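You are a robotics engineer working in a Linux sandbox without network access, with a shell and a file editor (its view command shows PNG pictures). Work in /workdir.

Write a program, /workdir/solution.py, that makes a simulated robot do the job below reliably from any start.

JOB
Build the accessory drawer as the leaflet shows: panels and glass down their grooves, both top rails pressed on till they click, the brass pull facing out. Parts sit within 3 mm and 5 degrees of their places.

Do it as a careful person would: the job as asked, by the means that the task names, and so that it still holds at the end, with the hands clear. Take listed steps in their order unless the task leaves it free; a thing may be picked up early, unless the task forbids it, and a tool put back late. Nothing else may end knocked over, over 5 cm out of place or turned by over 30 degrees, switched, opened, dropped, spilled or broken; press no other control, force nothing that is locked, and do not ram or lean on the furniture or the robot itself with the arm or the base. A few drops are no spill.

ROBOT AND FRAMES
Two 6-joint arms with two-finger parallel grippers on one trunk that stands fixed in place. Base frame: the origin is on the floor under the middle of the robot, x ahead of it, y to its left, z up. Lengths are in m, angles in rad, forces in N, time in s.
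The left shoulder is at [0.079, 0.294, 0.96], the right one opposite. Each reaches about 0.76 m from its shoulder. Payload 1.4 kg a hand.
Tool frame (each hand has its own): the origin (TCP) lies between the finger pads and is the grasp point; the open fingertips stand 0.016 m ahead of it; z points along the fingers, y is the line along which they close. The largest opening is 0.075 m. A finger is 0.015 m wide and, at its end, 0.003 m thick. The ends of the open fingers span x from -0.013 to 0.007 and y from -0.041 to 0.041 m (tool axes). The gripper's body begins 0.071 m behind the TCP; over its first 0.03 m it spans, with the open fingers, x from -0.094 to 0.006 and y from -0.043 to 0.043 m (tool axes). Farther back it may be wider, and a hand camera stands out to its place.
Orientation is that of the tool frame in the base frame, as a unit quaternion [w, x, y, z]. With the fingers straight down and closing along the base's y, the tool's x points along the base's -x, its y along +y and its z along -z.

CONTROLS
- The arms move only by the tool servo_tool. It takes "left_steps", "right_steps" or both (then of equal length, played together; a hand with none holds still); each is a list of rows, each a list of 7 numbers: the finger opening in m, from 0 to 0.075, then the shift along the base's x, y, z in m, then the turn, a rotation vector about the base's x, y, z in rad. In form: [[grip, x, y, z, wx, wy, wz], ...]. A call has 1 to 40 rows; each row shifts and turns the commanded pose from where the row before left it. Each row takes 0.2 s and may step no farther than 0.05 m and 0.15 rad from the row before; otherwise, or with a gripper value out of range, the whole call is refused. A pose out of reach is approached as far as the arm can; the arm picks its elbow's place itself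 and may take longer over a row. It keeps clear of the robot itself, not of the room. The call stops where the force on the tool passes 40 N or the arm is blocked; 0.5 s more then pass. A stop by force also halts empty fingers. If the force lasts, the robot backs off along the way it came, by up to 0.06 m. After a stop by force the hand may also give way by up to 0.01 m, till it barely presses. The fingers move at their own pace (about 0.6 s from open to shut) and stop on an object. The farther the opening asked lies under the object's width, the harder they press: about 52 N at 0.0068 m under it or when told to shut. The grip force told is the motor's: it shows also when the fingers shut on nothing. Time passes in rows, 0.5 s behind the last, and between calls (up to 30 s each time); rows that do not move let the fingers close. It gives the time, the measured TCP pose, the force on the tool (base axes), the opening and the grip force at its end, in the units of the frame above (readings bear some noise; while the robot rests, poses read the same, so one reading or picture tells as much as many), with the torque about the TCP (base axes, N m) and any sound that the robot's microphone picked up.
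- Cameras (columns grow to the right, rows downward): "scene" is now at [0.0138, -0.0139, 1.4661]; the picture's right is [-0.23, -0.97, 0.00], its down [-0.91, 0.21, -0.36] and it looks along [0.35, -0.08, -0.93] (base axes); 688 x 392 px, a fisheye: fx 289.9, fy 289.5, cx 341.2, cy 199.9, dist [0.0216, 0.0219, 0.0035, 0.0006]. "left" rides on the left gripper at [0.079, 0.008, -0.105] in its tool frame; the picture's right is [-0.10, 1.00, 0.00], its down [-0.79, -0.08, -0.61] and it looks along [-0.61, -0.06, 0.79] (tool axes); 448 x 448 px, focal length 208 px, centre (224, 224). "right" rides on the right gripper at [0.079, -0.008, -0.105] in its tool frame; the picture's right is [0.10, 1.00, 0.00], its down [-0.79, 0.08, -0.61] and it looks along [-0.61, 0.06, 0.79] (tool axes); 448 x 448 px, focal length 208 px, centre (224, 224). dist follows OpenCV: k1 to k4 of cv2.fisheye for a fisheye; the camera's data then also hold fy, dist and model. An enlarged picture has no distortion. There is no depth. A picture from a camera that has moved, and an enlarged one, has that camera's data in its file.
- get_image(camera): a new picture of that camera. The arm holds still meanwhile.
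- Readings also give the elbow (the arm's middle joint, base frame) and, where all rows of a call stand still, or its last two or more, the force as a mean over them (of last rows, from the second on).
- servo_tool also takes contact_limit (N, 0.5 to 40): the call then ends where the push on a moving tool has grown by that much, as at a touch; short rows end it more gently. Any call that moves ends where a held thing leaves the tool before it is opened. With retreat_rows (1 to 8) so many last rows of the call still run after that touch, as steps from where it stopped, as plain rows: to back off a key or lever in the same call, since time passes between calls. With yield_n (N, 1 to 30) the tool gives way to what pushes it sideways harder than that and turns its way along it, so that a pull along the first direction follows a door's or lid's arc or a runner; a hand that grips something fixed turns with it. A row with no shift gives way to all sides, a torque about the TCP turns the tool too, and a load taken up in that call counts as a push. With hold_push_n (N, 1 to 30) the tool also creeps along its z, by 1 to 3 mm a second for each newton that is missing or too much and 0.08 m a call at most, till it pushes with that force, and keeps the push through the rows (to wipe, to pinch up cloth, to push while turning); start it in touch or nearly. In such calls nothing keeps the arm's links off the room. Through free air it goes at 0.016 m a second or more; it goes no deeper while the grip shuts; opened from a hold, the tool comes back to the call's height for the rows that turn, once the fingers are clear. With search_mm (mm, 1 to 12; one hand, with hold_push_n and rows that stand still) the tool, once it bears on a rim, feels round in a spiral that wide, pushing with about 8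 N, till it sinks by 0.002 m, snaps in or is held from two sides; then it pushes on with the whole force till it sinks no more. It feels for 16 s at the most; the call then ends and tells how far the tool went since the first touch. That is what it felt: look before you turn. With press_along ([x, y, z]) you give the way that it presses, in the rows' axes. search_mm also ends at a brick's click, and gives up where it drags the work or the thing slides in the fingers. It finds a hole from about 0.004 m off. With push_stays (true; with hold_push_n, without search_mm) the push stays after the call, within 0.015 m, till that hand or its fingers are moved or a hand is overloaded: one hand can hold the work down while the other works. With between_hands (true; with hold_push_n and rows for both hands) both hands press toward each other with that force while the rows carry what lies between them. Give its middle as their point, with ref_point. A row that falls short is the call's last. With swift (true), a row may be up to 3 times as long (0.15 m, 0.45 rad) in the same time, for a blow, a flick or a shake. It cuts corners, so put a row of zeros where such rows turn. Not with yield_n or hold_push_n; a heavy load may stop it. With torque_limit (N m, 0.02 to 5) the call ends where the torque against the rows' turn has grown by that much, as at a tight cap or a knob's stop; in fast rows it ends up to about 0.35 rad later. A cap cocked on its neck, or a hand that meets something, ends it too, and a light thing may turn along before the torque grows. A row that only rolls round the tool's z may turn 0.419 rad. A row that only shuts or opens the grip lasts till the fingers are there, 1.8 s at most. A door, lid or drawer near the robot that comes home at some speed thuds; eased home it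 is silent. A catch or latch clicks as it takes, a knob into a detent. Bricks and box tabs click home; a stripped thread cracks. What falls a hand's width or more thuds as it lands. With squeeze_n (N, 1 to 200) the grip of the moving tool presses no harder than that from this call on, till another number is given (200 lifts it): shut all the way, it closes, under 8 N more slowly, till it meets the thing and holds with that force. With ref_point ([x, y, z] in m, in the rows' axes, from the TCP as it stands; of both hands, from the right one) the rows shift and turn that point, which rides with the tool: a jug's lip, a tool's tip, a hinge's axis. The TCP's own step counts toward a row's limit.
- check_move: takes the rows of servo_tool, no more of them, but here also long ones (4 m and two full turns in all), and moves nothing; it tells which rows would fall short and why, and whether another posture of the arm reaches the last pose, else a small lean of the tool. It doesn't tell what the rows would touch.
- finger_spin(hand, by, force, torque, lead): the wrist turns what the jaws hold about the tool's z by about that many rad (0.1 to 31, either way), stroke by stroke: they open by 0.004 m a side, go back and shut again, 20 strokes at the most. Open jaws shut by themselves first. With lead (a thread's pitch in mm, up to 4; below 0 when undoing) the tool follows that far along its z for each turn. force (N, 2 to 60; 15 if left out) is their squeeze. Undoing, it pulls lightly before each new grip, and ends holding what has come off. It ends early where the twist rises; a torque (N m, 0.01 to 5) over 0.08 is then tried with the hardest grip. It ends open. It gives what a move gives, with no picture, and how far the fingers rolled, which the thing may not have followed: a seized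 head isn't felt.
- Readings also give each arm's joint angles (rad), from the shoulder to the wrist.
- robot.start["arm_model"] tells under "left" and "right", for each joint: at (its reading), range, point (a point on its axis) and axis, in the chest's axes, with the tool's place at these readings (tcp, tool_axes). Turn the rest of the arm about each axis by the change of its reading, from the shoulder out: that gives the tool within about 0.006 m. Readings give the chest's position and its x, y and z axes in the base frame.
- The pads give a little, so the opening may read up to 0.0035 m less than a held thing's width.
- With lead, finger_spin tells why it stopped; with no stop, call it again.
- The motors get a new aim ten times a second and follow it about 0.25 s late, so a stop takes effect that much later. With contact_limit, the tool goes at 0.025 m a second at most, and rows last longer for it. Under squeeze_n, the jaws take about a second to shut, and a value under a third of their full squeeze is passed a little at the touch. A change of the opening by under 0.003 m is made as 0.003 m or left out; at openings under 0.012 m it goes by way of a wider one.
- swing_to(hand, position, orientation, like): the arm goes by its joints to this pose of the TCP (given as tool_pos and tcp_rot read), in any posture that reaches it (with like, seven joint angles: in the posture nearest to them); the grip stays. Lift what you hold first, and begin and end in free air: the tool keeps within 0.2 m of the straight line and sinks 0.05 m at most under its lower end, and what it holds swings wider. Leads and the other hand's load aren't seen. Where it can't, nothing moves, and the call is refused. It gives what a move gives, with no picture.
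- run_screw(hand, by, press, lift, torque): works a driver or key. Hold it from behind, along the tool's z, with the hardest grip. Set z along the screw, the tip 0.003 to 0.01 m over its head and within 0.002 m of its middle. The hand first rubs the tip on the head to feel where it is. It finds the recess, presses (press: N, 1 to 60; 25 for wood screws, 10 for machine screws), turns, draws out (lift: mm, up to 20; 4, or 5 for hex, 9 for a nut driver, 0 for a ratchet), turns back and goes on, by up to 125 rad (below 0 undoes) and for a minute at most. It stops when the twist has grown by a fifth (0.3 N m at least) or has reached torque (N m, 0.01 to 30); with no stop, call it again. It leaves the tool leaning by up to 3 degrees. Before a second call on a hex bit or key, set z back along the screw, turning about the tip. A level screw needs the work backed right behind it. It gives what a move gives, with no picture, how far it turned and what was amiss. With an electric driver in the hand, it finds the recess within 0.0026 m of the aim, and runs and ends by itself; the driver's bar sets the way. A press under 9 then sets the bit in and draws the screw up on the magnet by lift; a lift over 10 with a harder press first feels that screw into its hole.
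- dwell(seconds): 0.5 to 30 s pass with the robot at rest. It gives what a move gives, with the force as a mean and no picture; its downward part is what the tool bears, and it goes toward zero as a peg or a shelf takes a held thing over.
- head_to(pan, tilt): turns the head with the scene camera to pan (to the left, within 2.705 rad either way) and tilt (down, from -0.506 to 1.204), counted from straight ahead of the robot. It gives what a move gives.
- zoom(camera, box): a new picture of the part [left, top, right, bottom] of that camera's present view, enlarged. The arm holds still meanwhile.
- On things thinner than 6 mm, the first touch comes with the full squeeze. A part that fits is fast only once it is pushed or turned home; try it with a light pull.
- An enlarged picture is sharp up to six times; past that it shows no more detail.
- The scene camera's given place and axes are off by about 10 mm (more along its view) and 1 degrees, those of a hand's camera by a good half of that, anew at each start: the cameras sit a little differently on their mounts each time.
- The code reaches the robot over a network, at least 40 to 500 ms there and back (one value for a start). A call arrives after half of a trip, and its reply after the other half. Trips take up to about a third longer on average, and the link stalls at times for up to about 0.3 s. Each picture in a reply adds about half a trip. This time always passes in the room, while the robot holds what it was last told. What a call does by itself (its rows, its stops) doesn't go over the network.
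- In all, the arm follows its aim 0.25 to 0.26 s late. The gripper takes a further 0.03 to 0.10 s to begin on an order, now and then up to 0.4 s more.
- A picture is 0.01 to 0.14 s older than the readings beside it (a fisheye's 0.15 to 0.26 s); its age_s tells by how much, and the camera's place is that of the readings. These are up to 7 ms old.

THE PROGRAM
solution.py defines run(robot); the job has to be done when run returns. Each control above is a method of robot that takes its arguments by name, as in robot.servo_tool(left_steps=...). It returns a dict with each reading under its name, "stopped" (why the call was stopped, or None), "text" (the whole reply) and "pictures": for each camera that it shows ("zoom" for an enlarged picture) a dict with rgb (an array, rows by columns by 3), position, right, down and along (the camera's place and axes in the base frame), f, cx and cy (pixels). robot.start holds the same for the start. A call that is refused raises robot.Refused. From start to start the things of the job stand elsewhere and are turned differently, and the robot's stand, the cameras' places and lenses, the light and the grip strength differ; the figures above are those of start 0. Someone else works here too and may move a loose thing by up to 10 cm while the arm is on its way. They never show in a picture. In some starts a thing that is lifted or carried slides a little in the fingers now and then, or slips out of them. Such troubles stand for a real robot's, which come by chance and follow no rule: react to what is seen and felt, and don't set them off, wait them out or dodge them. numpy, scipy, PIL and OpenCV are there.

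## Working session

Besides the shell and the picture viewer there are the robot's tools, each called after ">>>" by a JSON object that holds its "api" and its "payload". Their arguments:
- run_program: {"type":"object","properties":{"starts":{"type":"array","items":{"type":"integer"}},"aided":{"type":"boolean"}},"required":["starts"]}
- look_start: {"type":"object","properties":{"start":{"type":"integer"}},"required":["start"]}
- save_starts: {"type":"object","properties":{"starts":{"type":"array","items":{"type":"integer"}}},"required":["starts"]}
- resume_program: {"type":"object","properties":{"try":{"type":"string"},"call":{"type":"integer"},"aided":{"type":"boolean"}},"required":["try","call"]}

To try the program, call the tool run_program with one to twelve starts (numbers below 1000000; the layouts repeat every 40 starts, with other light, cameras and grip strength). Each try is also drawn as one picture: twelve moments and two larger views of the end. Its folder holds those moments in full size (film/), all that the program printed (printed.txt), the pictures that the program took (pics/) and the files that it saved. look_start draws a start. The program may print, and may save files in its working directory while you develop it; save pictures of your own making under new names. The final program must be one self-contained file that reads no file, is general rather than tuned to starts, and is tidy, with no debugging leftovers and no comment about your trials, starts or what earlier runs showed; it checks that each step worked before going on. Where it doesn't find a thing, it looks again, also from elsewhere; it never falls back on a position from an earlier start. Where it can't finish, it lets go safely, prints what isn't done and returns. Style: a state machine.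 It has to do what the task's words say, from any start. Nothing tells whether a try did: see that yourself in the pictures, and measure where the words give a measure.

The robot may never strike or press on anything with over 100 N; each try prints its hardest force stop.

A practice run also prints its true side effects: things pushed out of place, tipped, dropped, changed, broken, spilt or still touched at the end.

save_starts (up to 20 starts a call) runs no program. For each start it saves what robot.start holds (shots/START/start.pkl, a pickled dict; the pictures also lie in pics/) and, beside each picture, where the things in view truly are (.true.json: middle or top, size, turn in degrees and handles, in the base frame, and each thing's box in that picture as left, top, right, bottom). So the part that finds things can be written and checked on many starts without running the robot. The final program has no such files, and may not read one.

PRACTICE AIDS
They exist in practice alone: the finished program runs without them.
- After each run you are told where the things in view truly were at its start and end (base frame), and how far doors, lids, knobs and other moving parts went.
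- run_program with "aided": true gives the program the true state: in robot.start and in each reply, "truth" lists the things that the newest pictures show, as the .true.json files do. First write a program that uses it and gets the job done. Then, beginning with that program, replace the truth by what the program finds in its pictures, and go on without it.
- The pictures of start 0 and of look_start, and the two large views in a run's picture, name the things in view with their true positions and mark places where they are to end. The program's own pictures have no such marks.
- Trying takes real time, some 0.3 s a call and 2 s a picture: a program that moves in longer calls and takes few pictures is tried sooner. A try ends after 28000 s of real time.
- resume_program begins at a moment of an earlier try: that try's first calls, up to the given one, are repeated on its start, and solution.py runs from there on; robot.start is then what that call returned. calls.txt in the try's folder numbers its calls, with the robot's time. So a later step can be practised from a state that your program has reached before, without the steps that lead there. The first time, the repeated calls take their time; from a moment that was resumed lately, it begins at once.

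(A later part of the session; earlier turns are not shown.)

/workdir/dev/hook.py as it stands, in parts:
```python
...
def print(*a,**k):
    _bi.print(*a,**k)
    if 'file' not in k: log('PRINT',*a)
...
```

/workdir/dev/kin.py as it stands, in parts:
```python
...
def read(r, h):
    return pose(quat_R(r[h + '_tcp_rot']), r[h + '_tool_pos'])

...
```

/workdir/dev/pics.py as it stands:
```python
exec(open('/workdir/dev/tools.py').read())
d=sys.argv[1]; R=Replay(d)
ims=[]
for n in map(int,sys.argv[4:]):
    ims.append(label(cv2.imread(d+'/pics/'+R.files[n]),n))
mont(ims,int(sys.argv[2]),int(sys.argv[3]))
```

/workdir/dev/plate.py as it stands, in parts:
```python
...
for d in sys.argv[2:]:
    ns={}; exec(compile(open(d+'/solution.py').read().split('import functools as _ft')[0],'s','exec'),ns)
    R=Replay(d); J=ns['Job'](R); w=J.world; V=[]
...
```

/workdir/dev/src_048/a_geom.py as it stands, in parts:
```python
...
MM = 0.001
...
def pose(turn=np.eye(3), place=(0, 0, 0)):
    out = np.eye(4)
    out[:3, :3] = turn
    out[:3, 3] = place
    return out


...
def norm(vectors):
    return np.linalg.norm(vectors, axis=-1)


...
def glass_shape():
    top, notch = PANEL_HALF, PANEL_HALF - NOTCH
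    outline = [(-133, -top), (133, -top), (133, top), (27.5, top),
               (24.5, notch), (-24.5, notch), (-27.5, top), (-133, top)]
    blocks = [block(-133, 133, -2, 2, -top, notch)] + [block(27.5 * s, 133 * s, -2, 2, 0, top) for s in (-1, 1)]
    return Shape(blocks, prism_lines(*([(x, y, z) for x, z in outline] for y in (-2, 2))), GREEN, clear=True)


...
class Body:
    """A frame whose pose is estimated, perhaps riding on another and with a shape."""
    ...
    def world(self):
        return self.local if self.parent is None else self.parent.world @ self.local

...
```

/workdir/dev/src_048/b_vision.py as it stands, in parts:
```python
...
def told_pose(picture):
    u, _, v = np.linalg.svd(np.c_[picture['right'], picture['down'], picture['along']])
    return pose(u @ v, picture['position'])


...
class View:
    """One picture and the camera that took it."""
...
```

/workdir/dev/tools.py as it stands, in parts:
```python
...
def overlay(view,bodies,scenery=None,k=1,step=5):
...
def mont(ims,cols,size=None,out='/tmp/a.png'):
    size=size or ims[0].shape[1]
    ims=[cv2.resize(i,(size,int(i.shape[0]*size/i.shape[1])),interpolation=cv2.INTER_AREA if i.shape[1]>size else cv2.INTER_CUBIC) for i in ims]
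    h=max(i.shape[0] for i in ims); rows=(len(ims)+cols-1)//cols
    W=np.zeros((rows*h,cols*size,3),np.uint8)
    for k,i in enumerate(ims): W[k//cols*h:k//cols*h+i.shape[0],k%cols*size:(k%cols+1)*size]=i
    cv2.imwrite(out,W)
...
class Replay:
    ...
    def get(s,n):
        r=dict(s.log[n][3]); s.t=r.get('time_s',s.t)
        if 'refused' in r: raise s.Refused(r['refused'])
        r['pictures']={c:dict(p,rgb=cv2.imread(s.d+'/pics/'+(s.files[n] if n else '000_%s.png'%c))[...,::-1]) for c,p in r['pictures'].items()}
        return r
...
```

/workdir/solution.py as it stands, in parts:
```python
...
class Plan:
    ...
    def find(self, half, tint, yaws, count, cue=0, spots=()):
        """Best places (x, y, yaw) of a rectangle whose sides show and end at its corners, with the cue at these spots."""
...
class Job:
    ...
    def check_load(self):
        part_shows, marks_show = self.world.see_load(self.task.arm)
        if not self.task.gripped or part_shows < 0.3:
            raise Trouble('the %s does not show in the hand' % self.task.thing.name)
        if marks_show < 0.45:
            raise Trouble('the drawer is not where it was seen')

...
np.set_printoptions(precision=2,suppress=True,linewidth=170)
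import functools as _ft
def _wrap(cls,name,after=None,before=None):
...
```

```bash
cd /workdir && export OMP_NUM_THREADS=1; sed -n 180,216p runs/049_start315/dbg.txt | cut -c1-150; echo ...; sed -n 385,500p runs/049_start315/dbg.txt | grep -v "top rail\|brass" | cut -c1-130; ls runs/049_start315 runs/049_start315/film
```

```text
TASK glass pane right to drawer floor take (-7.5 0.0 22.9 | y180.0 p28.0 r180.0) goal (0.0 -99.0 51.6 | y180.0 p0.0 r0.0) ()
231 395s APPROACH
   233 obsn r[-0.8 -3.2 1.5|-4.7 4.9 -4.6] M 71 T 85 d[0.3 -0.0 -0.4|0.0 0.7 0.0]
234 410s DESCEND
   236 obsn r[-0.9 -3.2 1.4|-4.7 5.8 -4.6] M 68 T 84 d[0.1 -0.0 0.1|0.1 -0.0 0.0]
   238 obs r[-0.8 -2.9 1.3|-5.3 5.6 -3.9] M 73 T 82 d[-0.0 -0.0 0.1|0.0 0.2 -0.0]
238 418s GRASP
   grip 0.0037
239 421s LIFT
   242 obsm r[-0.7 -2.8 1.3|-5.0 5.8 -3.1] M 75/82 T 64/49 d[-0.4 -0.3 0.1|0.5 -0.0 -1.4]
242 423s CARRY
PRINT carry: the right arm was stopped: stopped in row 15 (right hand): the held thing left the tool; the commanded pose is now the measured one
243 436s RECOVER
   grip 0.0
   grip 0.0279
246 442s LOOK_ROUND
   250 best drawer floor 0.86 (525.1 25.5 748.0 | y-128.5 p0.0 r0.0)
   251 best glass pane 0.18 (477.0 46.2 922.9 | y44.1 p-0.0 r6.3)
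   252 best glass pane 0.11 (522.1 -183.3 783.6 | y-0.7 p0.0 r-0.8)
   253 best glass pane 0.12 (523.2 -184.9 783.9 | y-0.9 p0.9 r-3.6)
   254 best glass pane 0.68 (367.5 -263.0 763.0 | y89.2 p0.4 r-58.2)
   254 best glass pane 0.67 (367.4 -263.0 763.1 | y89.2 p0.4 r-58.1)
   255 best glass pane 0.59 (627.5 -264.4 762.0 | y88.8 p0.6 r48.2)
   255 best glass pane 0.76 (627.4 -264.6 762.1 | y-91.2 p-0.6 r132.1)
   256 best glass pane 0.67 (374.1 319.0 762.8 | y89.6 p-0.6 r-58.5)
   256 best glass pane 0.67 (373.9 319.0 762.9 | y89.6 p-0.6 r-58.4)
   257 best glass pane 0.61 (367.8 -205.4 764.0 | y89.8 p-1.0 r-58.2)
   257 best glass pane 0.58 (367.8 -205.4 764.1 | y89.9 p-1.0 r-58.2)
   258 best first top rail 0.98 (478.5 -416.5 752.4 | y23.1 p-3.8 r6.9)
   259 best second top rail 0.96 (617.0 420.3 754.2 | y154.1 p0.1 r0.2)
   260 best brass pull 0.87 (358.1 92.0 755.2 | y161.4 p-0.3 r17.5)
   260 best brass pull 0.87 (358.1 92.0 755.1 | y161.4 p-0.3 r17.5)
260 448s SEARCH
   262 obs l[0.6 -1.1 2.8|-5.9 -0.2 -2.4] M 87
   263 best glass pane 0.00 (521.5 -187.5 783.6 | y-0.6 p0.0 r0.0)
   264 best glass pane 0.00 (521.5 -187.5 783.6 | y-0.6 p0.0 r-0.0)
   265 best glass pane 0.14 (490.4 403.3 767.1 | y163.3 p-0.3 r57.4)
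...
   388 best glass pane 0.00 (521.5 -187.5 783.6 | y-0.6 p0.0 r-0.0)
   389 best glass pane 0.62 (492.4 438.9 766.6 | y-0.7 p3.2 r-53.6)
   389 best glass pane 0.62 (492.5 438.9 766.8 | y-0.7 p3.2 r-53.5)
   390 best glass pane 0.19 (549.2 397.3 767.8 | y153.9 p0.1 r53.5)
   390 best glass pane 0.20 (549.3 397.4 767.9 | y154.0 p0.1 r53.2)
   391 best glass pane 0.20 (486.8 411.6 766.0 | y163.3 p0.2 r54.8)
   391 best glass pane 0.20 (486.8 411.7 766.0 | y163.3 p0.2 r54.8)
   392 best glass pane 0.20 (493.2 387.8 765.5 | y174.9 p2.5 r51.9)
   392 best glass pane 0.19 (493.2 387.7 765.4 | y175.0 p2.6 r51.9)
   394 obs l[-0.4 -1.3 2.6|-6.7 4.1 -2.1] M 79
   395 best glass pane 0.02 (522.1 -187.5 783.6 | y-0.6 p-0.0 r-0.0)
   396 best glass pane 0.12 (501.2 -187.4 783.6 | y-0.7 p-0.0 r0.1)
   397 best glass pane 0.62 (391.3 320.1 767.1 | y89.4 p0.1 r-52.7)
   397 best glass pane 0.78 (391.3 320.1 767.1 | y-90.6 p-0.1 r-127.4)
   398 best glass pane 0.65 (390.5 253.1 766.2 | y89.4 p0.1 r-52.7)
   398 best glass pane 0.79 (390.5 253.0 766.3 | y-90.6 p-0.2 r-127.5)
   399 best glass pane 0.69 (390.7 274.3 766.9 | y89.4 p0.3 r-52.6)
   399 best glass pane 0.69 (390.7 274.3 767.0 | y89.4 p0.3 r-52.5)
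   400 best glass pane 0.58 (390.2 232.8 766.6 | y89.4 p0.1 r-52.6)
   400 best glass pane 0.73 (390.2 232.8 766.6 | y-90.6 p-0.1 r-127.6)
400 700s PLAN
TASK glass pane left to None take (-5.7 0.0 -22.7 | y0.0 p21.0 r0.0)
400 700s APPROACH
   403 obsW l[0.6 -0.4 3.5|-3.0 -2.7 -0.2] M 76/68 T 55/82 d[27.0 -0.2 0.3|-0.0 17.8 11.8]
   403 best glass pane 0.74 (389.9 319.4 749.2 | y-90.5 p0.2 r-100.2)
403 717s PLAN
PRINT plan: no hand can bring the glass pane to its place
403 717s RECOVER
403 717s LOOK_ROUND
   407 best drawer floor 0.86 (525.1 25.5 748.0 | y-128.5 p0.0 r0.0)
   408 best glass pane 0.85 (378.5 319.6 746.0 | y-90.5 p0.2 r-127.4)
   408 best glass pane 0.87 (378.5 319.6 746.0 | y-90.5 p0.2 r-127.5)
   409 best glass pane 0.10 (524.9 -183.3 783.6 | y-0.7 p0.0 r-0.8)
   410 best glass pane 0.11 (519.8 -184.7 782.2 | y-0.4 p-0.8 r-2.5)
   411 best glass pane 0.77 (366.7 -263.4 762.5 | y89.6 p-0.4 r124.0)
   411 best glass pane 0.82 (366.5 -263.5 762.4 | y89.6 p-0.4 r124.4)
   412 best glass pane 0.62 (627.4 -264.2 762.1 | y88.7 p0.7 r48.3)
   412 best glass pane 0.76 (627.3 -264.5 762.2 | y-91.3 p-0.8 r132.1)
   413 best glass pane 0.80 (373.3 319.9 762.0 | y89.7 p-0.7 r123.6)
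   413 best glass pane 0.79 (373.1 319.9 762.0 | y89.7 p-0.7 r124.0)
   414 best glass pane 0.78 (367.0 -210.4 762.3 | y89.9 p-1.0 r124.3)
   414 best glass pane 0.80 (366.8 -210.4 762.2 | y89.9 p-1.0 r124.7)
417 738s PLAN
TASK glass pane right to None take (45.1 0.0 -22.7 | y-180.0 p21.0 r0.0)
417 738s APPROACH
   420 obsw r[0.4 -1.8 3.4|-5.4 2.9 -6.2] M 71/67 T 48/03 d[-7.1 -0.5 -0.2|0.1 -10.2 -0.4]
   420 best glass pane 0.40 (355.8 -260.5 760.4 | y89.4 p0.1 r116.0)
PRINT approach: the glass pane is not where it was seen
420 760s RECOVER
   grip 0.032
422 772s LOOK_ROUND
   426 best drawer floor 0.86 (525.1 25.5 748.0 | y-128.5 p0.0 r0.0)
   427 best glass pane 0.84 (354.9 -260.0 758.5 | y89.3 p0.1 r145.5)
   427 best glass pane 0.87 (355.2 -260.0 758.4 | y89.3 p0.1 r145.2)
   428 best glass pane 0.12 (521.5 -183.4 783.6 | y-0.7 p-0.0 r-1.0)
   429 best glass pane 0.11 (521.0 -185.3 783.2 | y-0.5 p-0.5 r-3.9)
   430 best glass pane 0.82 (367.3 -263.7 761.0 | y89.3 p0.2 r123.7)
   430 best glass pane 0.83 (367.1 -263.6 760.9 | y89.3 p0.1 r124.1)
   431 best glass pane 0.49 (627.5 -264.7 761.9 | y88.4 p1.0 r53.9)
   431 best glass pane 0.49 (627.5 -264.7 761.9 | y88.4 p1.1 r53.9)
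   432 best glass pane 0.78 (373.2 320.2 762.3 | y89.7 p-0.8 r123.5)
   432 best glass pane 0.78 (373.0 320.1 762.2 | y89.7 p-0.8 r123.8)
   433 best glass pane 0.77 (367.0 -205.7 762.3 | y89.9 p-1.1 r124.5)
   433 best glass pane 0.80 (366.8 -205.7 762.2 | y89.9 p-1.1 r124.8)
436 778s PLAN
TASK glass pane right to None take (-46.8 0.0 -22.5 | y0.0 p28.0 r0.0)
436 778s APPROACH
   439 obsW r[-1.8 -1.6 -1.8|-1.8 2.3 -7.9] M 62/85 T 65/85 d[-22.2 -0.1 -0.1|-0.9 -7.0 29.5]
   439 best glass pane 0.81 (383.8 -261.8 746.7 | y89.3 p0.2 r101.7)
439 799s PLAN
PRINT plan: no hand can bring the glass pane to its place
439 799s RECOVER
439 799s LOOK_ROUND
   443 best drawer floor 0.86 (525.1 25.5 748.0 | y-128.5 p0.0 r0.0)
   444 best glass pane 0.90 (375.0 -261.7 743.0 | y89.3 p0.2 r124.4)
   444 best glass pane 0.90 (374.6 -261.6 742.9 | y89.3 p0.2 r125.1)
   445 best glass pane 0.12 (523.5 -183.0 783.6 | y-0.7 p0.0 r-0.3)
   446 best glass pane 0.11 (521.7 -183.9 783.1 | y-0.5 p-0.4 r-1.6)
   447 best glass pane 0.77 (366.8 -263.3 762.4 | y89.6 p-0.5 r123.8)
   447 best glass pane 0.82 (366.6 -263.2 762.3 | y89.6 p-0.5 r124.2)
   448 best glass pane 0.51 (627.5 -264.5 762.0 | y88.4 p1.1 r53.8)
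   448 best glass pane 0.51 (627.5 -264.5 762.0 | y88.3 p1.1 r53.8)
   449 best glass pane 0.78 (373.2 320.2 762.3 | y89.7 p-0.8 r123.5)
   449 best glass pane 0.78 (373.1 320.1 762.2 | y89.7 p-0.8 r123.8)
   450 best glass pane 0.79 (367.0 -207.9 762.3 | y89.9 p-1.0 r124.3)
   450 best glass pane 0.80 (366.8 -207.9 762.2 | y89.9 p-1.1 r124.7)
453 819s PLAN
TASK glass pane right to None take (-46.8 0.0 -22.5 | y0.0 p28.0 r0.0)
453 819s APPROACH
   456 obsW r[-1.6 -1.6 -1.7|-1.9 2.1 -7.9] M 63/85 T 72/85 d[-22.6 -0.5 -0.5|0.1 -7.6 30.8]
   456 best glass pane 0.82 (384.3 -260.2 746.4 | y89.3 p0.1 r101.5)
456 841s PLAN
PRINT plan: no hand can bring the glass pane to its place
456 841s RECOVER
456 841s LOOK_ROUND
runs/049_start315:
calls.txt
dbg.txt
film
film.png
log.pkl
pics
printed.txt
solution.py

runs/049_start315/film:
00_0s.png
01_23s.png
02_70s.png
03_93s.png
04_132s.png
05_199s.png
06_252s.png
07_361s.png
08_459s.png
09_565s.png
10_782s.png
11_861s.png
```

```bash
cd /workdir && export OMP_NUM_THREADS=1; python3 - <<'E'
exec(open('/workdir/dev/tools.py').read())
R=Replay('runs/049_start315'); print([n for n in R.files if 235<n<275 or n>395])
for e in R.log:
    for t in e[3].get('truth',[]) or []:
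        if t['name']=='glass pane' and e[0] in (252,253,254,255,400,401,402,410,411,412,450,455): print(e[0],{k:t[k] for k in t if k not in('name','box')})
E
```

```text
[236, 238, 241, 242, 248, 249, 250, 251, 252, 253, 254, 255, 256, 257, 258, 259, 260, 262, 263, 264, 265, 266, 267, 268, 270, 271, 272, 273, 274, 396, 397, 398, 399, 400, 402, 403, 405, 406, 407, 408, 409, 410, 411, 412, 413, 414, 415, 416, 417, 419, 420, 424, 425, 426, 427, 428, 429, 430, 431, 432, 433, 434, 435, 436, 438, 439, 441, 442, 443, 444, 445, 446, 447, 448, 449, 450, 451, 452, 453, 455, 456]
252 {'centre': [0.461, 0.037, 0.807], 'size': [0.266, 0.004, 0.071], 'yaw': 36.0, 'tilt': 90, 'foot_top_z': [0.764, 0.85]}
253 {'centre': [0.461, 0.037, 0.807], 'size': [0.266, 0.004, 0.071], 'yaw': 36.0, 'tilt': 90, 'foot_top_z': [0.764, 0.85]}
254 {'centre': [0.461, 0.037, 0.807], 'size': [0.266, 0.004, 0.071], 'yaw': 36.0, 'tilt': 90, 'foot_top_z': [0.764, 0.85]}
255 {'centre': [0.461, 0.037, 0.807], 'size': [0.266, 0.004, 0.071], 'yaw': 36.0, 'tilt': 90, 'foot_top_z': [0.764, 0.85]}
400 {'centre': [0.461, 0.037, 0.807], 'size': [0.266, 0.004, 0.071], 'yaw': 36.0, 'tilt': 90, 'foot_top_z': [0.764, 0.85]}
401 {'centre': [0.461, 0.037, 0.807], 'size': [0.266, 0.004, 0.071], 'yaw': 36.0, 'tilt': 90, 'foot_top_z': [0.764, 0.85]}
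402 {'centre': [0.461, 0.037, 0.807], 'size': [0.266, 0.004, 0.071], 'yaw': 36.0, 'tilt': 90, 'foot_top_z': [0.764, 0.85]}
410 {'centre': [0.461, 0.037, 0.807], 'size': [0.266, 0.004, 0.071], 'yaw': 36.0, 'tilt': 90, 'foot_top_z': [0.764, 0.85]}
411 {'centre': [0.461, 0.037, 0.807], 'size': [0.266, 0.004, 0.071], 'yaw': 36.0, 'tilt': 90, 'foot_top_z': [0.764, 0.85]}
412 {'centre': [0.461, 0.037, 0.807], 'size': [0.266, 0.004, 0.071], 'yaw': 36.0, 'tilt': 90, 'foot_top_z': [0.764, 0.85]}
450 {'centre': [0.461, 0.037, 0.807], 'size': [0.266, 0.004, 0.071], 'yaw': 36.0, 'tilt': 90, 'foot_top_z': [0.764, 0.85]}
455 {'centre': [0.461, 0.037, 0.807], 'size': [0.266, 0.004, 0.071], 'yaw': 36.0, 'tilt': 90, 'foot_top_z': [0.764, 0.85]}
```

```bash
cd /workdir && export OMP_NUM_THREADS=1; python3 dev/pics.py runs/049_start315 3 440 248 249 250 251 254 256
```

```text
(no output)
```

View /tmp/a.png

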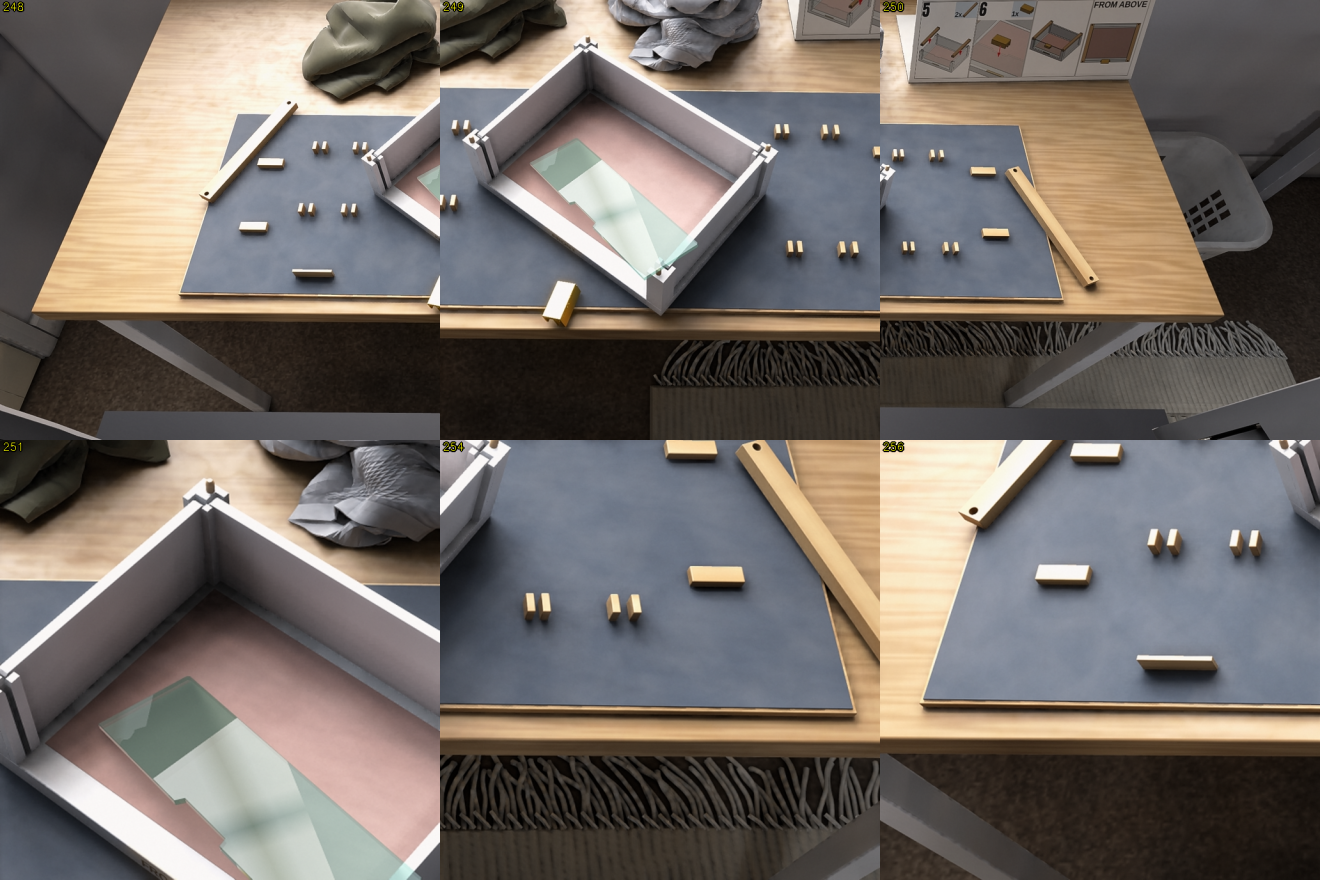

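```bash
cd /workdir && export OMP_NUM_THREADS=1; cat > /tmp/t.py <<'E'
import glob,re,os
n=0
for f in sorted(glob.glob('runs/*/dbg.txt')):
    d=os.path.dirname(f); src=open(d+'/solution.py').read()
    forced='DROP' in src[src.find('import functools as _ft'):] or 'def _drop' in src
    L=open(f).read().split('\n'); task=''
    if int(d[5:8])<26: continue
    n+=1
    for i,l in enumerate(L):
        if l.startswith('TASK'): task=l[5:].split(' take')[0]
        if 'held thing left' in l or 'does not show in the hand' in l:
            done='built' in open(d+'/printed.txt').read()
            print(d[5:],'F' if forced else '',task[:34],'|',l[6:].split(':')[0],'left' if 'left the' in l else 'noshow', 'ok' if done else 'FAIL')
print(n)
E
python3 /tmp/t.py; cat dev/drop.py
```

```text
028_start74  second side panel left to drawer f | regain noshow ok
028_start74  second side panel left to drawer f | regain noshow ok
028_start74  second side panel left to drawer f | regain noshow ok
029_start74  second side panel left to drawer f | carry left ok
029_start85  second side panel left to drawer f | carry left ok
029_start85  first top rail left to drawer floo | lift left ok
032_start81  second side panel left to drawer f | carry left ok
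032_start95  first top rail left to drawer floo | carry left ok
034_start110  first top rail left to drawer floo | lift left FAIL
035_start110  first top rail right to drawer flo | carry left ok
035_start115  first top rail right to drawer flo | carry left ok
035_start119  glass pane right to drawer floor | carry left ok
035_start120  first top rail right to drawer flo | lift left ok
035_start120  brass pull left to drawer floor | carry left ok
035_start120  brass pull left to drawer floor | lift left ok
036_start127  brass pull left to drawer floor | lift left ok
036_start130  first top rail right to drawer flo | lift left ok
036_start133  second side panel left to drawer f | carry left ok
036_start133  first top rail right to drawer flo | carry left ok
036_start133  first top rail right to drawer flo | carry left ok
037_start137  first top rail left to drawer floo | lift left ok
037_start137  first top rail left to drawer floo | carry left ok
039_start124  second top rail left to drawer flo | lift left ok
039_start163  first top rail right to drawer flo | carry left ok
046_start163  brass pull right to drawer floor | lift left ok
047_start173  first top rail right to drawer flo | lift left ok
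047_start174  first side panel right to drawer f | carry left ok
047_start174  brass pull right to drawer floor | carry left ok
047_start174  brass pull left to board | carry left ok
049_start177  first top rail left to drawer floo | lift left ok
049_start180  glass pane right to drawer floor | carry left ok
049_start181  back panel right to drawer floor | carry left ok
049_start182  glass pane right to drawer floor | carry left ok
049_start182  brass pull left to drawer floor | lift left ok
049_start315  glass pane right to drawer floor | carry left FAIL
142
# practice only: open the fingers on one panel over its rack; end when that panel is in its place
_carry=Job.carry; _plan=Job.plan; _st={}
def carry(j):
    t=j.task; a=t.arm; p=t.thing; w=j.world
    rng=_st.setdefault('rng',np.random.default_rng(int(j.robot.start['pictures']['scene']['rgb'].sum())))
    k=_st.setdefault('k',rng.choice([1,1,1,1,3,3,3]))
    if p is w.parts[k] and t.base is w.drawer and 'did' not in _st:
        _st['did']=p
        j.mover.straight(a,shift(rng.uniform(-.015,.015),rng.choice([-1,1])*rng.uniform(.004,.012),rng.uniform(.03,.08))@a.hand.world)
        j.mover.set_grip(a,0.03); raise Trouble('TEST let go of '+p.name)
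    return _carry(j)
def plan(j):
    for p in j.world.parts:
        if p.fallen: _st.setdefault('did',p)
    if 'did' in _st and _st['did'].done: return None
    return _plan(j)
Job.carry=carry; Job.plan=plan
```

```bash
cd /workdir && cat dev/snap.py dev/fallen.py dev/hook.py; ls dev/snaps; cat src/c_arm.py | sed -n 1,201p | grep -n "def \|class "
```

```text
# usage: snap.py rundir call -> dev/snaps/NAME_call.pkl : the world as it stood when refresh began after this call
exec(open('/workdir/dev/tools.py').read())
d=sys.argv[1]; N=int(sys.argv[2])
exec(compile(open(d+'/solution.py').read(),'solution.py','exec'))
R=Replay(d); Recorder=lambda r:r; log=lambda *a:None
def snap(w):
    if R.n>=N:
        B=[w.head,w.board,w.drawer]+w.parts+[b for a in w.arms for b in a.bodies]
        os.makedirs('/workdir/dev/snaps',exist_ok=True)
        pickle.dump(dict(d=d,n=R.n,local=[b.local for b in B],parent=[None if b.parent is None else B.index(b.parent) for b in B],found=[p.found for p in w.parts],done=[p.done for p in w.parts],
          tool=[a.tool for a in w.arms],load=[None,None],ns=[],cams=[],error=[(a.error,a.error_cov) for a in w.arms]),open('/workdir/dev/snaps/%s_%d.pkl'%(os.path.basename(d),N),'wb')); raise EndOfLog()
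_wrap(World,'refresh',None,snap)
try: run(R)
except EndOfLog as e: _bi.print(d,'end',e,R.n)
# finds the dropped panel in each snapshot; writes dev/snaps2/ with the found poses
exec(open('/workdir/dev/tools.py').read())
ims=[]
for f in sorted(glob.glob('/workdir/dev/snaps/*.pkl')):
    if [a for a in sys.argv[1:] if a!='v'] and not any(a in f for a in sys.argv[1:] if a!='v'): continue
    w=load_snap(f); views=w.overview(); w.follow_drawer(views); p=w.to_do[0]
    if '12_10' in f: p.local=w.board.world@p.rack
    else:
        class T: origin=shift(9)
        p.failures=[T]
    rp=w.resting_pose; out=[]
    def g(*a):
        r=rp(*a); out.append('%.2f'%r+(show(p.world)+'\n' if 'v' in sys.argv else '')); return r
    w.resting_pose=g; t=time.time(); w.find_part(p,views); print(os.path.basename(f),show(p.world),' '.join(out),'%.0fs'%(time.time()-t))
    v=w.close_view(p.box); ims.append(label(overlay(v,[p],w.things,step=12),os.path.basename(f)))
mont(ims,min(len(ims),4),600 if len(ims)<3 else 320)
np.set_printoptions(precision=2,suppress=True,linewidth=170)
import functools as _ft
def _wrap(cls,name,after=None,before=None):
    f=getattr(cls,name)
    @_ft.wraps(f)
    def g(s,*a,**k):
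        if before: before(s,*a,**k)
        r=f(s,*a,**k)
        if after: after(s,r,*a,**k)
        return r
    setattr(cls,name,g)
def _nm(b): return getattr(b,'name','board')
_fits=[]
_wrap(World,'fit',lambda w,r,*a: _fits.append(r))
def _obs(w,shows,views,marks,thing=None,doubts=None):
    arms=[a for a in w.arms if any(v.camera is a.camera for v in views)]
    k=int(np.argmax([f.support()-0.04*i for i,f in enumerate(_fits)])); fit=w._last=_fits[k]
    sup=lambda bs:'/'.join('%02.0f'%(100*fit.support(bs,[v])) for v in views)
    log('  ',w.robot.n,'obs'+['','nW','mwX'][len(_fits)-1][k:k+1],' '.join(a.name[0]+tw(inv(a.tool)@a.hand.world) for a in arms),'M',sup(marks),*(['T',sup([thing]),'d'+tw(inv(thing.prior)@thing.local)] if thing else []))
_wrap(World,'observe',_obs,lambda *a: _fits.clear())
_wrap(World,'best_pose',lambda w,r,b,fr,d,v: log('  ',w.robot.n,'best',_nm(b),'%.2f'%r,show(b.world)),lambda *a: _fits.clear())
_wrap(World,'listen',lambda w,r,rd: log('  ',w.robot.n,'HEARD',rd['heard']) if rd.get('heard') else None)
def _task(p,t):
    if t: log(type(t).__name__.upper().replace('TRANSFER','TASK'),t.thing.name,t.arm.name,'to',t.base and _nm(t.base),'take',show(t.take),*([] if t.goal is None else ['goal',show(t.goal if t.goal.ndim==2 else t.goal[-1]),t.goal.shape[:-2]]))
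_wrap(Job,'approach',None,lambda j: (log(j.robot.n,'%.0fs'%j.robot.t,'APPROACH'), j.task.giver and (_task(0,j.task),log('   meeting',show(j.task.thing.world)))))
_wrap(Planner,'next_transfer',_task)
_wrap(Mover,'can_travel',lambda m,r,a,t: log('   lookout',r and show(t)))
_wrap(Job,'measure',lambda j,r,d=None: log('      OFF',(j.offset/MM).ravel().round(1),'roll %.1f'%(to_twist(inv(j.task.over_goal(0))@j.task.thing.world)[0]/DEG),'lead',((j.task.arm.aim-j.task.arm.tool)[:3,3]/MM).round(0),'inhand',tw(j.task.hold@inv(j.task.arm.hand.world)@j.task.thing.world)))
_wrap(Mover,'set_grip',lambda m,r,a,o: log('   grip',a.opening))
_wrap(Mover,'press',lambda m,r,a,f: log('   push',f,a.force,show(a.tool),show(a.aim)))
_wrap(Arm,'update',lambda a,r,rd: setattr(a,'force',np.array(rd[a.name+'_contact_force'])))
for _n,_f in list(vars(Job).items()):
    if callable(_f) and _f.__code__.co_argcount==1 and _n not in ('run','check_load') and not hasattr(_f,'__wrapped__'):
        _wrap(Job,_n,None,lambda j,_n=_n: log(j.robot.n,'%.0fs'%j.robot.t,_n.upper()))
import builtins as _bi
def print(*a,**k):
    _bi.print(*a,**k)
    if 'file' not in k: log('PRINT',*a)
def run(robot):
    global JOB
    JOB=Job(Recorder(robot))
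    try: JOB.run()
    except Exception:
        import traceback; log(traceback.format_exc()); print('CRASH',traceback.format_exc()[-300:])
024_start35_73.pkl
024_start60_146.pkl
024_start65_16.pkl
024_start66_89.pkl
025_start0_214.pkl
025_start12_10.pkl
025_start17_199.pkl
025_start21_108.pkl
025_start25_244.pkl
025_start26_218.pkl
025_start30_195.pkl
025_start3_72.pkl
025_start5_144.pkl
025_start9_99.pkl
026_start30_253.pkl
026_start60_279.pkl
027_start26_264.pkl
3:class Arm:
9:    def __init__(self, name, start):
31:    def measure_links(self, model, chest):
45:    def told(self, reading):
49:    def solve(self, tools):
64:    def joint_frames(self, angles):
74:    def jacobian(self, angles):
80:    def wound_up(self, point, force):
86:    def room(self, angles):
90:    def strain(self, tools):
95:    def elbow_is_out(self, tool):
100:    def within_reach(self, tool):
104:    def nearest_angles(self, tool):
112:    def tool_at(self, angles):
115:    def error_map(self, tool):
120:    def correction(self, tool):
123:    def reading_for(self, tool):
127:    def update(self, reading):
141:    def predict(self):
145:    def loosen(self, cov):
149:    def learn(self):
159:    def hull(self, opening):
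165:    def laden_hull(self):
169:    def posed(self, angles):
177:    def rest_angles(self):
181:    def parked(self):
185:def rows_through(frames, grip, speed):
```

```bash
cd /workdir && sed -n 61,140p dev/tools.py; cat dev/rec.py | head -40; cat src/c_arm.py | sed -n 1,48p; sed -n 112,201p src/c_arm.py
```

```text
def det_sets():
    class O: start=pickle.load(open('/workdir/shots/0/start.pkl','rb'))
    for s,head,L,pics,T in pickle.load(open('/workdir/dev/det.pkl','rb')):
        w=World(O); w.arms=[]; w.head.local=head
        for p in w.parts[:4]: p.found=True
        for b,l in zip(w.things,L): b.local=l
        yield s,w,[View(p,w.head) for p in pics],[(t,View(p,w.head),f) for t,p,f in T]
def crop(im,view,body,m=15):
    px=view.project(body.box)[0]; c=(px.min(0)+px.max(0))/2; h=(px.max(0)-px.min(0)).max()/2+m
    k=im.shape[0]/view.size[1]
    return cv2.getRectSubPix(im,(int(2*h*k),)*2,tuple(map(float,c*k)))
def true_world(s):
    class O: start=pickle.load(open('/workdir/shots/%d/start.pkl'%s,'rb'))
    w=World(O); P={}
    for t in true_things(s):
        n=t['name'][:2]; T=flat_pose(*t['centre'][:2],(t['yaw']+(90 if n in('si','to') else 0))*DEG,t['centre'][2])
        if n=='br': T=shift(z=.001)@T@pose(rot_x(t['tilt']*DEG))
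        if n=='to': T=shift(z=.001)@T
        P.setdefault(n,[]).append(T)
    w.board.local=P['ba'][0]@inv(w.parts[0].rack); w.board.local[2,3]=BOARD_TOP
    w.drawer.local=P['dr'][0]; w.drawer.local[2,3]=BOARD_TOP
    for p,T in zip(w.parts,P['ba']+P['si']+P['gl']+(P['to']*2)[:2]+P['br']): p.local=T; p.found=True
    if len(P['to'])==1: w.parts[5].found=False
    return w
_RP={}
def load_case(c):
    R=_RP.setdefault(c['d'],None) or Replay(c['d']); _RP[c['d']]=R
    if not hasattr(R,'w') or not isinstance(R.__dict__.get('w'),World): R.w=World(R)
    w=R.w; B=[w.head,w.board,w.drawer]+w.parts+[b for a in w.arms for b in a.bodies]
    for b,l,p in zip(B,c['local'],c['parent']): b.expect(l,spread(0,0)); b.parent=None if p is None else B[p]
    for p,f,dn in zip(w.parts,c['found'],c['done']): p.found=f; p.done=dn
    for a,t,l in zip(w.arms,c['tool'],c['load']): a.tool=t; a.load=B[l] if l else None
    views=[View(list(R.get(n)['pictures'].values())[0],B[k]) for n,k in zip(c['ns'],c['cams'])]
    return w,B,views
def load_snap(f):
    _RP.clear(); __import__('gc').collect()
    c=pickle.load(open(f,'rb')); w,B,_=load_case(c); R=_RP[c['d']]; pics=[]
    for a,(e,ec),t in zip(w.arms,c['error'],c['tool']): a.error,a.error_cov=e,ec; a.angles=a.solve(t); a.predict()
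    for n in range(c['n']+1,len(R.log)):
        if R.log[n][1]!='zoom': break
        pics.append(R.get(n)['pictures']['zoom'])
    views=[View(p,w.head) for p in pics[:20]]
    def cv(points,arm=None):
        def sc(v):
            px,dp=v.project(points); return v.frames(px,dp).mean()*3+np.ptp(px,axis=0).max()/v.size[0]-norm(px.mean(0)/v.size-0.5)
        return max(views,key=sc)
    w.close_view=cv; w.overview=lambda: views[:3]
    return w
import pickle as _pk, time as _tm
class Recorder:
    def __init__(s,robot):
        s._r=robot; s.start=robot.start; s.Refused=robot.Refused; s.n=0; s.f=open('log.pkl','wb'); s.truth={}; s.t=0
        s._put('start',{},robot.start)
    def _put(s,name,args,r):
        r=dict(r); r['pictures']={c:{k:v for k,v in p.items() if k!='rgb'} for c,p in r.get('pictures',{}).items()}
        s.t=r.get('time_s',s.t)
        _pk.dump((s.n,name,args,r),s.f); s.f.flush()
    def __getattr__(s,name):
        def call(**a):
            s.n+=1
            try: r=getattr(s._r,name)(**a)
            except s.Refused as e:
                s._put(name,a,{'refused':str(e)}); raise
            s._put(name,a,r); return r
        return call
def show(T):
    e=Rotation.from_matrix(T[:3,:3]).as_euler('ZYX',degrees=True)
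    return '(%.1f %.1f %.1f | y%.1f p%.1f r%.1f)'%(*T[:3,3]*1000,*e)
def tw(T):
    t=to_twist(T); return '[%.1f %.1f %.1f|%.1f %.1f %.1f]'%(*t[:3]/DEG,*t[3:]/MM)
def sd(c):
    t=np.sqrt(np.diag(c)); return '<%.2f %.2f %.2f deg %.2f %.2f %.2f mm>'%(*t[:3]/DEG,*t[3:]/MM)
_logf=None
def log(*a):
    global _logf
    if _logf is None: _logf=open('dbg.txt','w')
    print(*a,file=_logf,flush=True)
np.set_printoptions(precision=2,suppress=True,linewidth=170)
# ---------------------------------------------------------------- arms

class Arm:
    """Kinematics of one arm, and how its true pose differs from its readings."""
    JOINTS = [0, 1, 3, 4, 5, 6]
    STIFFNESS = np.array([80, 80, 80, 10, 10, 10])
    DRIFT = spread(0.7, 2.0)

    def __init__(self, name, start):
        self.name = name
        self.side = 1 if name == 'left' else -1
        self.measure_links(start['arm_model'][name], np.array(start['chest position']))
        self.hand = Body(palm_shape())
        self.fingers = [Body(finger_shape(s), self.hand) for s in (1, -1)]
        self.lens = start['pictures'][name]
        self.camera = Body(Shape([block(-12, 12, -12, 12, -26, -2)], coarse=12), self.hand)
        self.camera.expect(inv(self.told(start)) @ told_pose(self.lens), spread(0.5, [4, 4, 8]))
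        sizes = zip(self.lengths / MM, (45, 38, 40), (45, 38, 90))
        self.links = [Body(Shape([block(-back, half, -half, half, -30, length + 35)], coarse=40))
                      for length, half, back in sizes]
        self.bodies = [self.hand, self.camera] + self.fingers + self.links
        self.error = np.zeros(24)
        self.error_cov = np.diag(np.r_[(np.array([0.5, 0.6, 0.6, 1.5, 1.5, 2.0]) * DEG) ** 2,
                                       np.diag(spread([0.2, 0.2, 0.8], [7, 7, 1.5])), np.diag(spread(1.5, 3)), np.diag(self.DRIFT)])
        self.angles = self.solve(self.told(start))
        self.load = None
        self.grip = WIDEST
        self.update(start)
        self.aim = self.tool

    def measure_links(self, model, chest):
        points, axes = np.array(model['point']) + chest, np.array(model['axis'])
        tool = pose(np.array(model['tool_axes']).T, model['tcp'] + chest)
        wrist = points[6] + axes[6] * ((points[5] - points[6]) @ axes[6])
        self.base = np.r_[points[0, :2], points[1, 2]]
        self.shoulder = norm(points[1, :2] - points[0, :2])
        self.lengths = norm(np.diff([points[1], points[3], points[4], wrist], axis=0))
        self.wrist = apply(inv(tool), wrist[None])[0]
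        angles = self.solve(tool)
        signs = np.sign((axes[self.JOINTS] * self.jacobian(angles)[:3].T).sum(1))
        room = (np.array(model['range']) - np.array(model['at'])[:, None])[self.JOINTS]
        self.limits = np.sort(angles[:, None] + signs[:, None] * room, 1)
        self.limits[2, 0] = 0.3

    def told(self, reading):
        w, x, y, z = reading[self.name + '_tcp_rot']
        return pose(Rotation.from_quat([x, y, z, w]).as_matrix(), reading[self.name + '_tool_pos'])

    def tool_at(self, angles):
        return self.joint_frames(angles)[-1]

    def error_map(self, tool):
        """How joint, base, tool and passing errors displace the tool, in its own axes."""
        return np.hstack([twist_map(pose(tool[:3, :3])) @ self.jacobian(self.solve(tool)),
                          twist_map(shift(-0.4, 0, -BOARD_TOP) @ tool), np.eye(6), np.eye(6)])

    def correction(self, tool):
        return from_twist(self.error_map(tool) @ self.error)

    def reading_for(self, tool):
        """The reading at which the hand truly is at this pose."""
        return tool @ inv(self.correction(tool @ inv(self.correction(tool))))

    def update(self, reading):
        self.tool = self.told(reading)
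        self.opening = reading[self.name + '_opening']
        before, self.angles = self.angles, self.solve(self.tool)
        kept = np.r_[np.ones(18), np.full(6, np.exp(-norm(self.angles - before) / 0.5))]
        self.error = self.error * kept
        self.error_cov = self.error_cov * np.outer(kept, kept)
        self.error_cov[18:, 18:] += self.DRIFT * (1.001 - kept[-1] ** 2)
        for finger, s in zip(self.fingers, (1, -1)):
            finger.local = shift(y=s * self.opening / 2)
        for link, frame in zip(self.links, self.joint_frames(self.angles)[1:]):
            link.local = frame
        self.predict()

    def predict(self):
        effect = self.error_map(self.tool)
        self.hand.expect(self.tool @ self.correction(self.tool), effect @ self.error_cov @ effect.T)

    def loosen(self, cov):
        self.error_cov[18:, 18:] += cov
        self.predict()

    def learn(self):
        """Take the hand's fitted pose into the error model."""
        hand, effect = self.hand, self.error_map(self.tool)
        self.error_cov[18:, 18:] += hand.prior_cov - effect @ self.error_cov @ effect.T
        gain = self.error_cov @ effect.T @ inv(hand.prior_cov)
        self.error = self.error + gain @ (to_twist(inv(self.tool) @ hand.local) - to_twist(self.correction(self.tool)))
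        self.error_cov = self.error_cov + gain @ (hand.cov - hand.prior_cov) @ gain.T
        self.error_cov = (self.error_cov + self.error_cov.T) / 2
        self.loosen(0.02 * self.DRIFT)

    def hull(self, opening):
        """Points on the gripper, in the tool's frame."""
        return np.vstack([f.shape.hull + [0, s * opening / 2, 0] for f, s in zip(self.fingers, (1, -1))]
                         + [self.hand.shape.hull, apply(self.camera.local, self.camera.shape.hull)])

    @property
    def laden_hull(self):
        points = self.hull(max(self.opening, self.grip))
        return np.vstack([points, apply(self.load.local, self.load.shape.hull)]) if self.load else points

    def posed(self, angles):
        """The arm's bodies as they would stand at these joint angles."""
        frames = self.joint_frames(angles)
        hand = Body(self.hand.shape, None, frames[-1])
        return ([hand] + [Body(body.shape, hand, body.local) for body in [self.camera] + self.fingers]
                + [Body(link.shape, None, frame) for link, frame in zip(self.links, frames[1:])])

    @property
    def rest_angles(self):
        return np.array([1.25 * self.side, -0.35, 1.85, 1.2, 0.0, 0.0])

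    @property
    def parked(self):
        return norm(self.angles - self.rest_angles) < 0.2


def rows_through(frames, grip, speed):
    """Servo rows that lead through the poses, starting, sinking and ending gently."""
    frames = np.array(frames)
    turns, shifts = Rotation.from_matrix(frames[:, :3, :3]), np.diff(frames[:, :3, 3], axis=0)
    steps = np.max([norm(shifts), (turns[1:] * turns[:-1].inv()).magnitude() / 3, -shifts[:, 2] * speed / 0.08], 0)
    marks = np.r_[0, np.cumsum(steps + 1e-9)]
    count = int(marks[-1] / (0.2 * speed)) + (4 if marks[-1] > 0.1 * speed else 2)
    pace = np.minimum(np.minimum(np.arange(count) + 1, count - np.arange(count)), 3)
    rows, last = [], frames[0]
    for at in np.interp(np.cumsum(pace) / pace.sum() * marks[-1], marks, np.arange(len(marks))):
        k = min(int(at), len(frames) - 2)
        frame = between(frames[k], frames[k + 1], at - k)
        rows.append([float(v) for v in (grip, *(frame - last)[:3, 3], *rotvec(frame[:3, :3] @ last[:3, :3].T))])
        last = frame
    return rows
```

```bash
cd /workdir && export OMP_NUM_THREADS=1; cat > /tmp/t.py <<'E'
exec(open('/workdir/dev/tools.py').read())
R=Replay('runs/049_start315'); ims=[]
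for n,(x,y,z,yw,p,r) in {411:(366.5,-263.5,762.4,89.6,-.4,124.4),413:(373.1,319.9,762,89.7,-.7,124),412:(627.3,-264.5,762.2,-91.3,-.8,132.1)}.items():
    pic=R.get(n)['pictures']['zoom']; cam=Body(frame=told_pose(pic)); v=View(pic,cam)
    b=Body(glass_shape(),None,pose(Rotation.from_euler('ZYX',[yw,p,r],degrees=True).as_matrix(),np.array([x,y,z])*MM))
    s=(b.world-cam.world)[:3,3]; print(b.world[:3,1]@s/norm(s))
    ims.append(overlay(v,[b]))
mont(ims,3,440)
E
python3 /tmp/t.py
```

```text
-0.473631506336028
-0.47064111139277387
-0.9680922272089837
```

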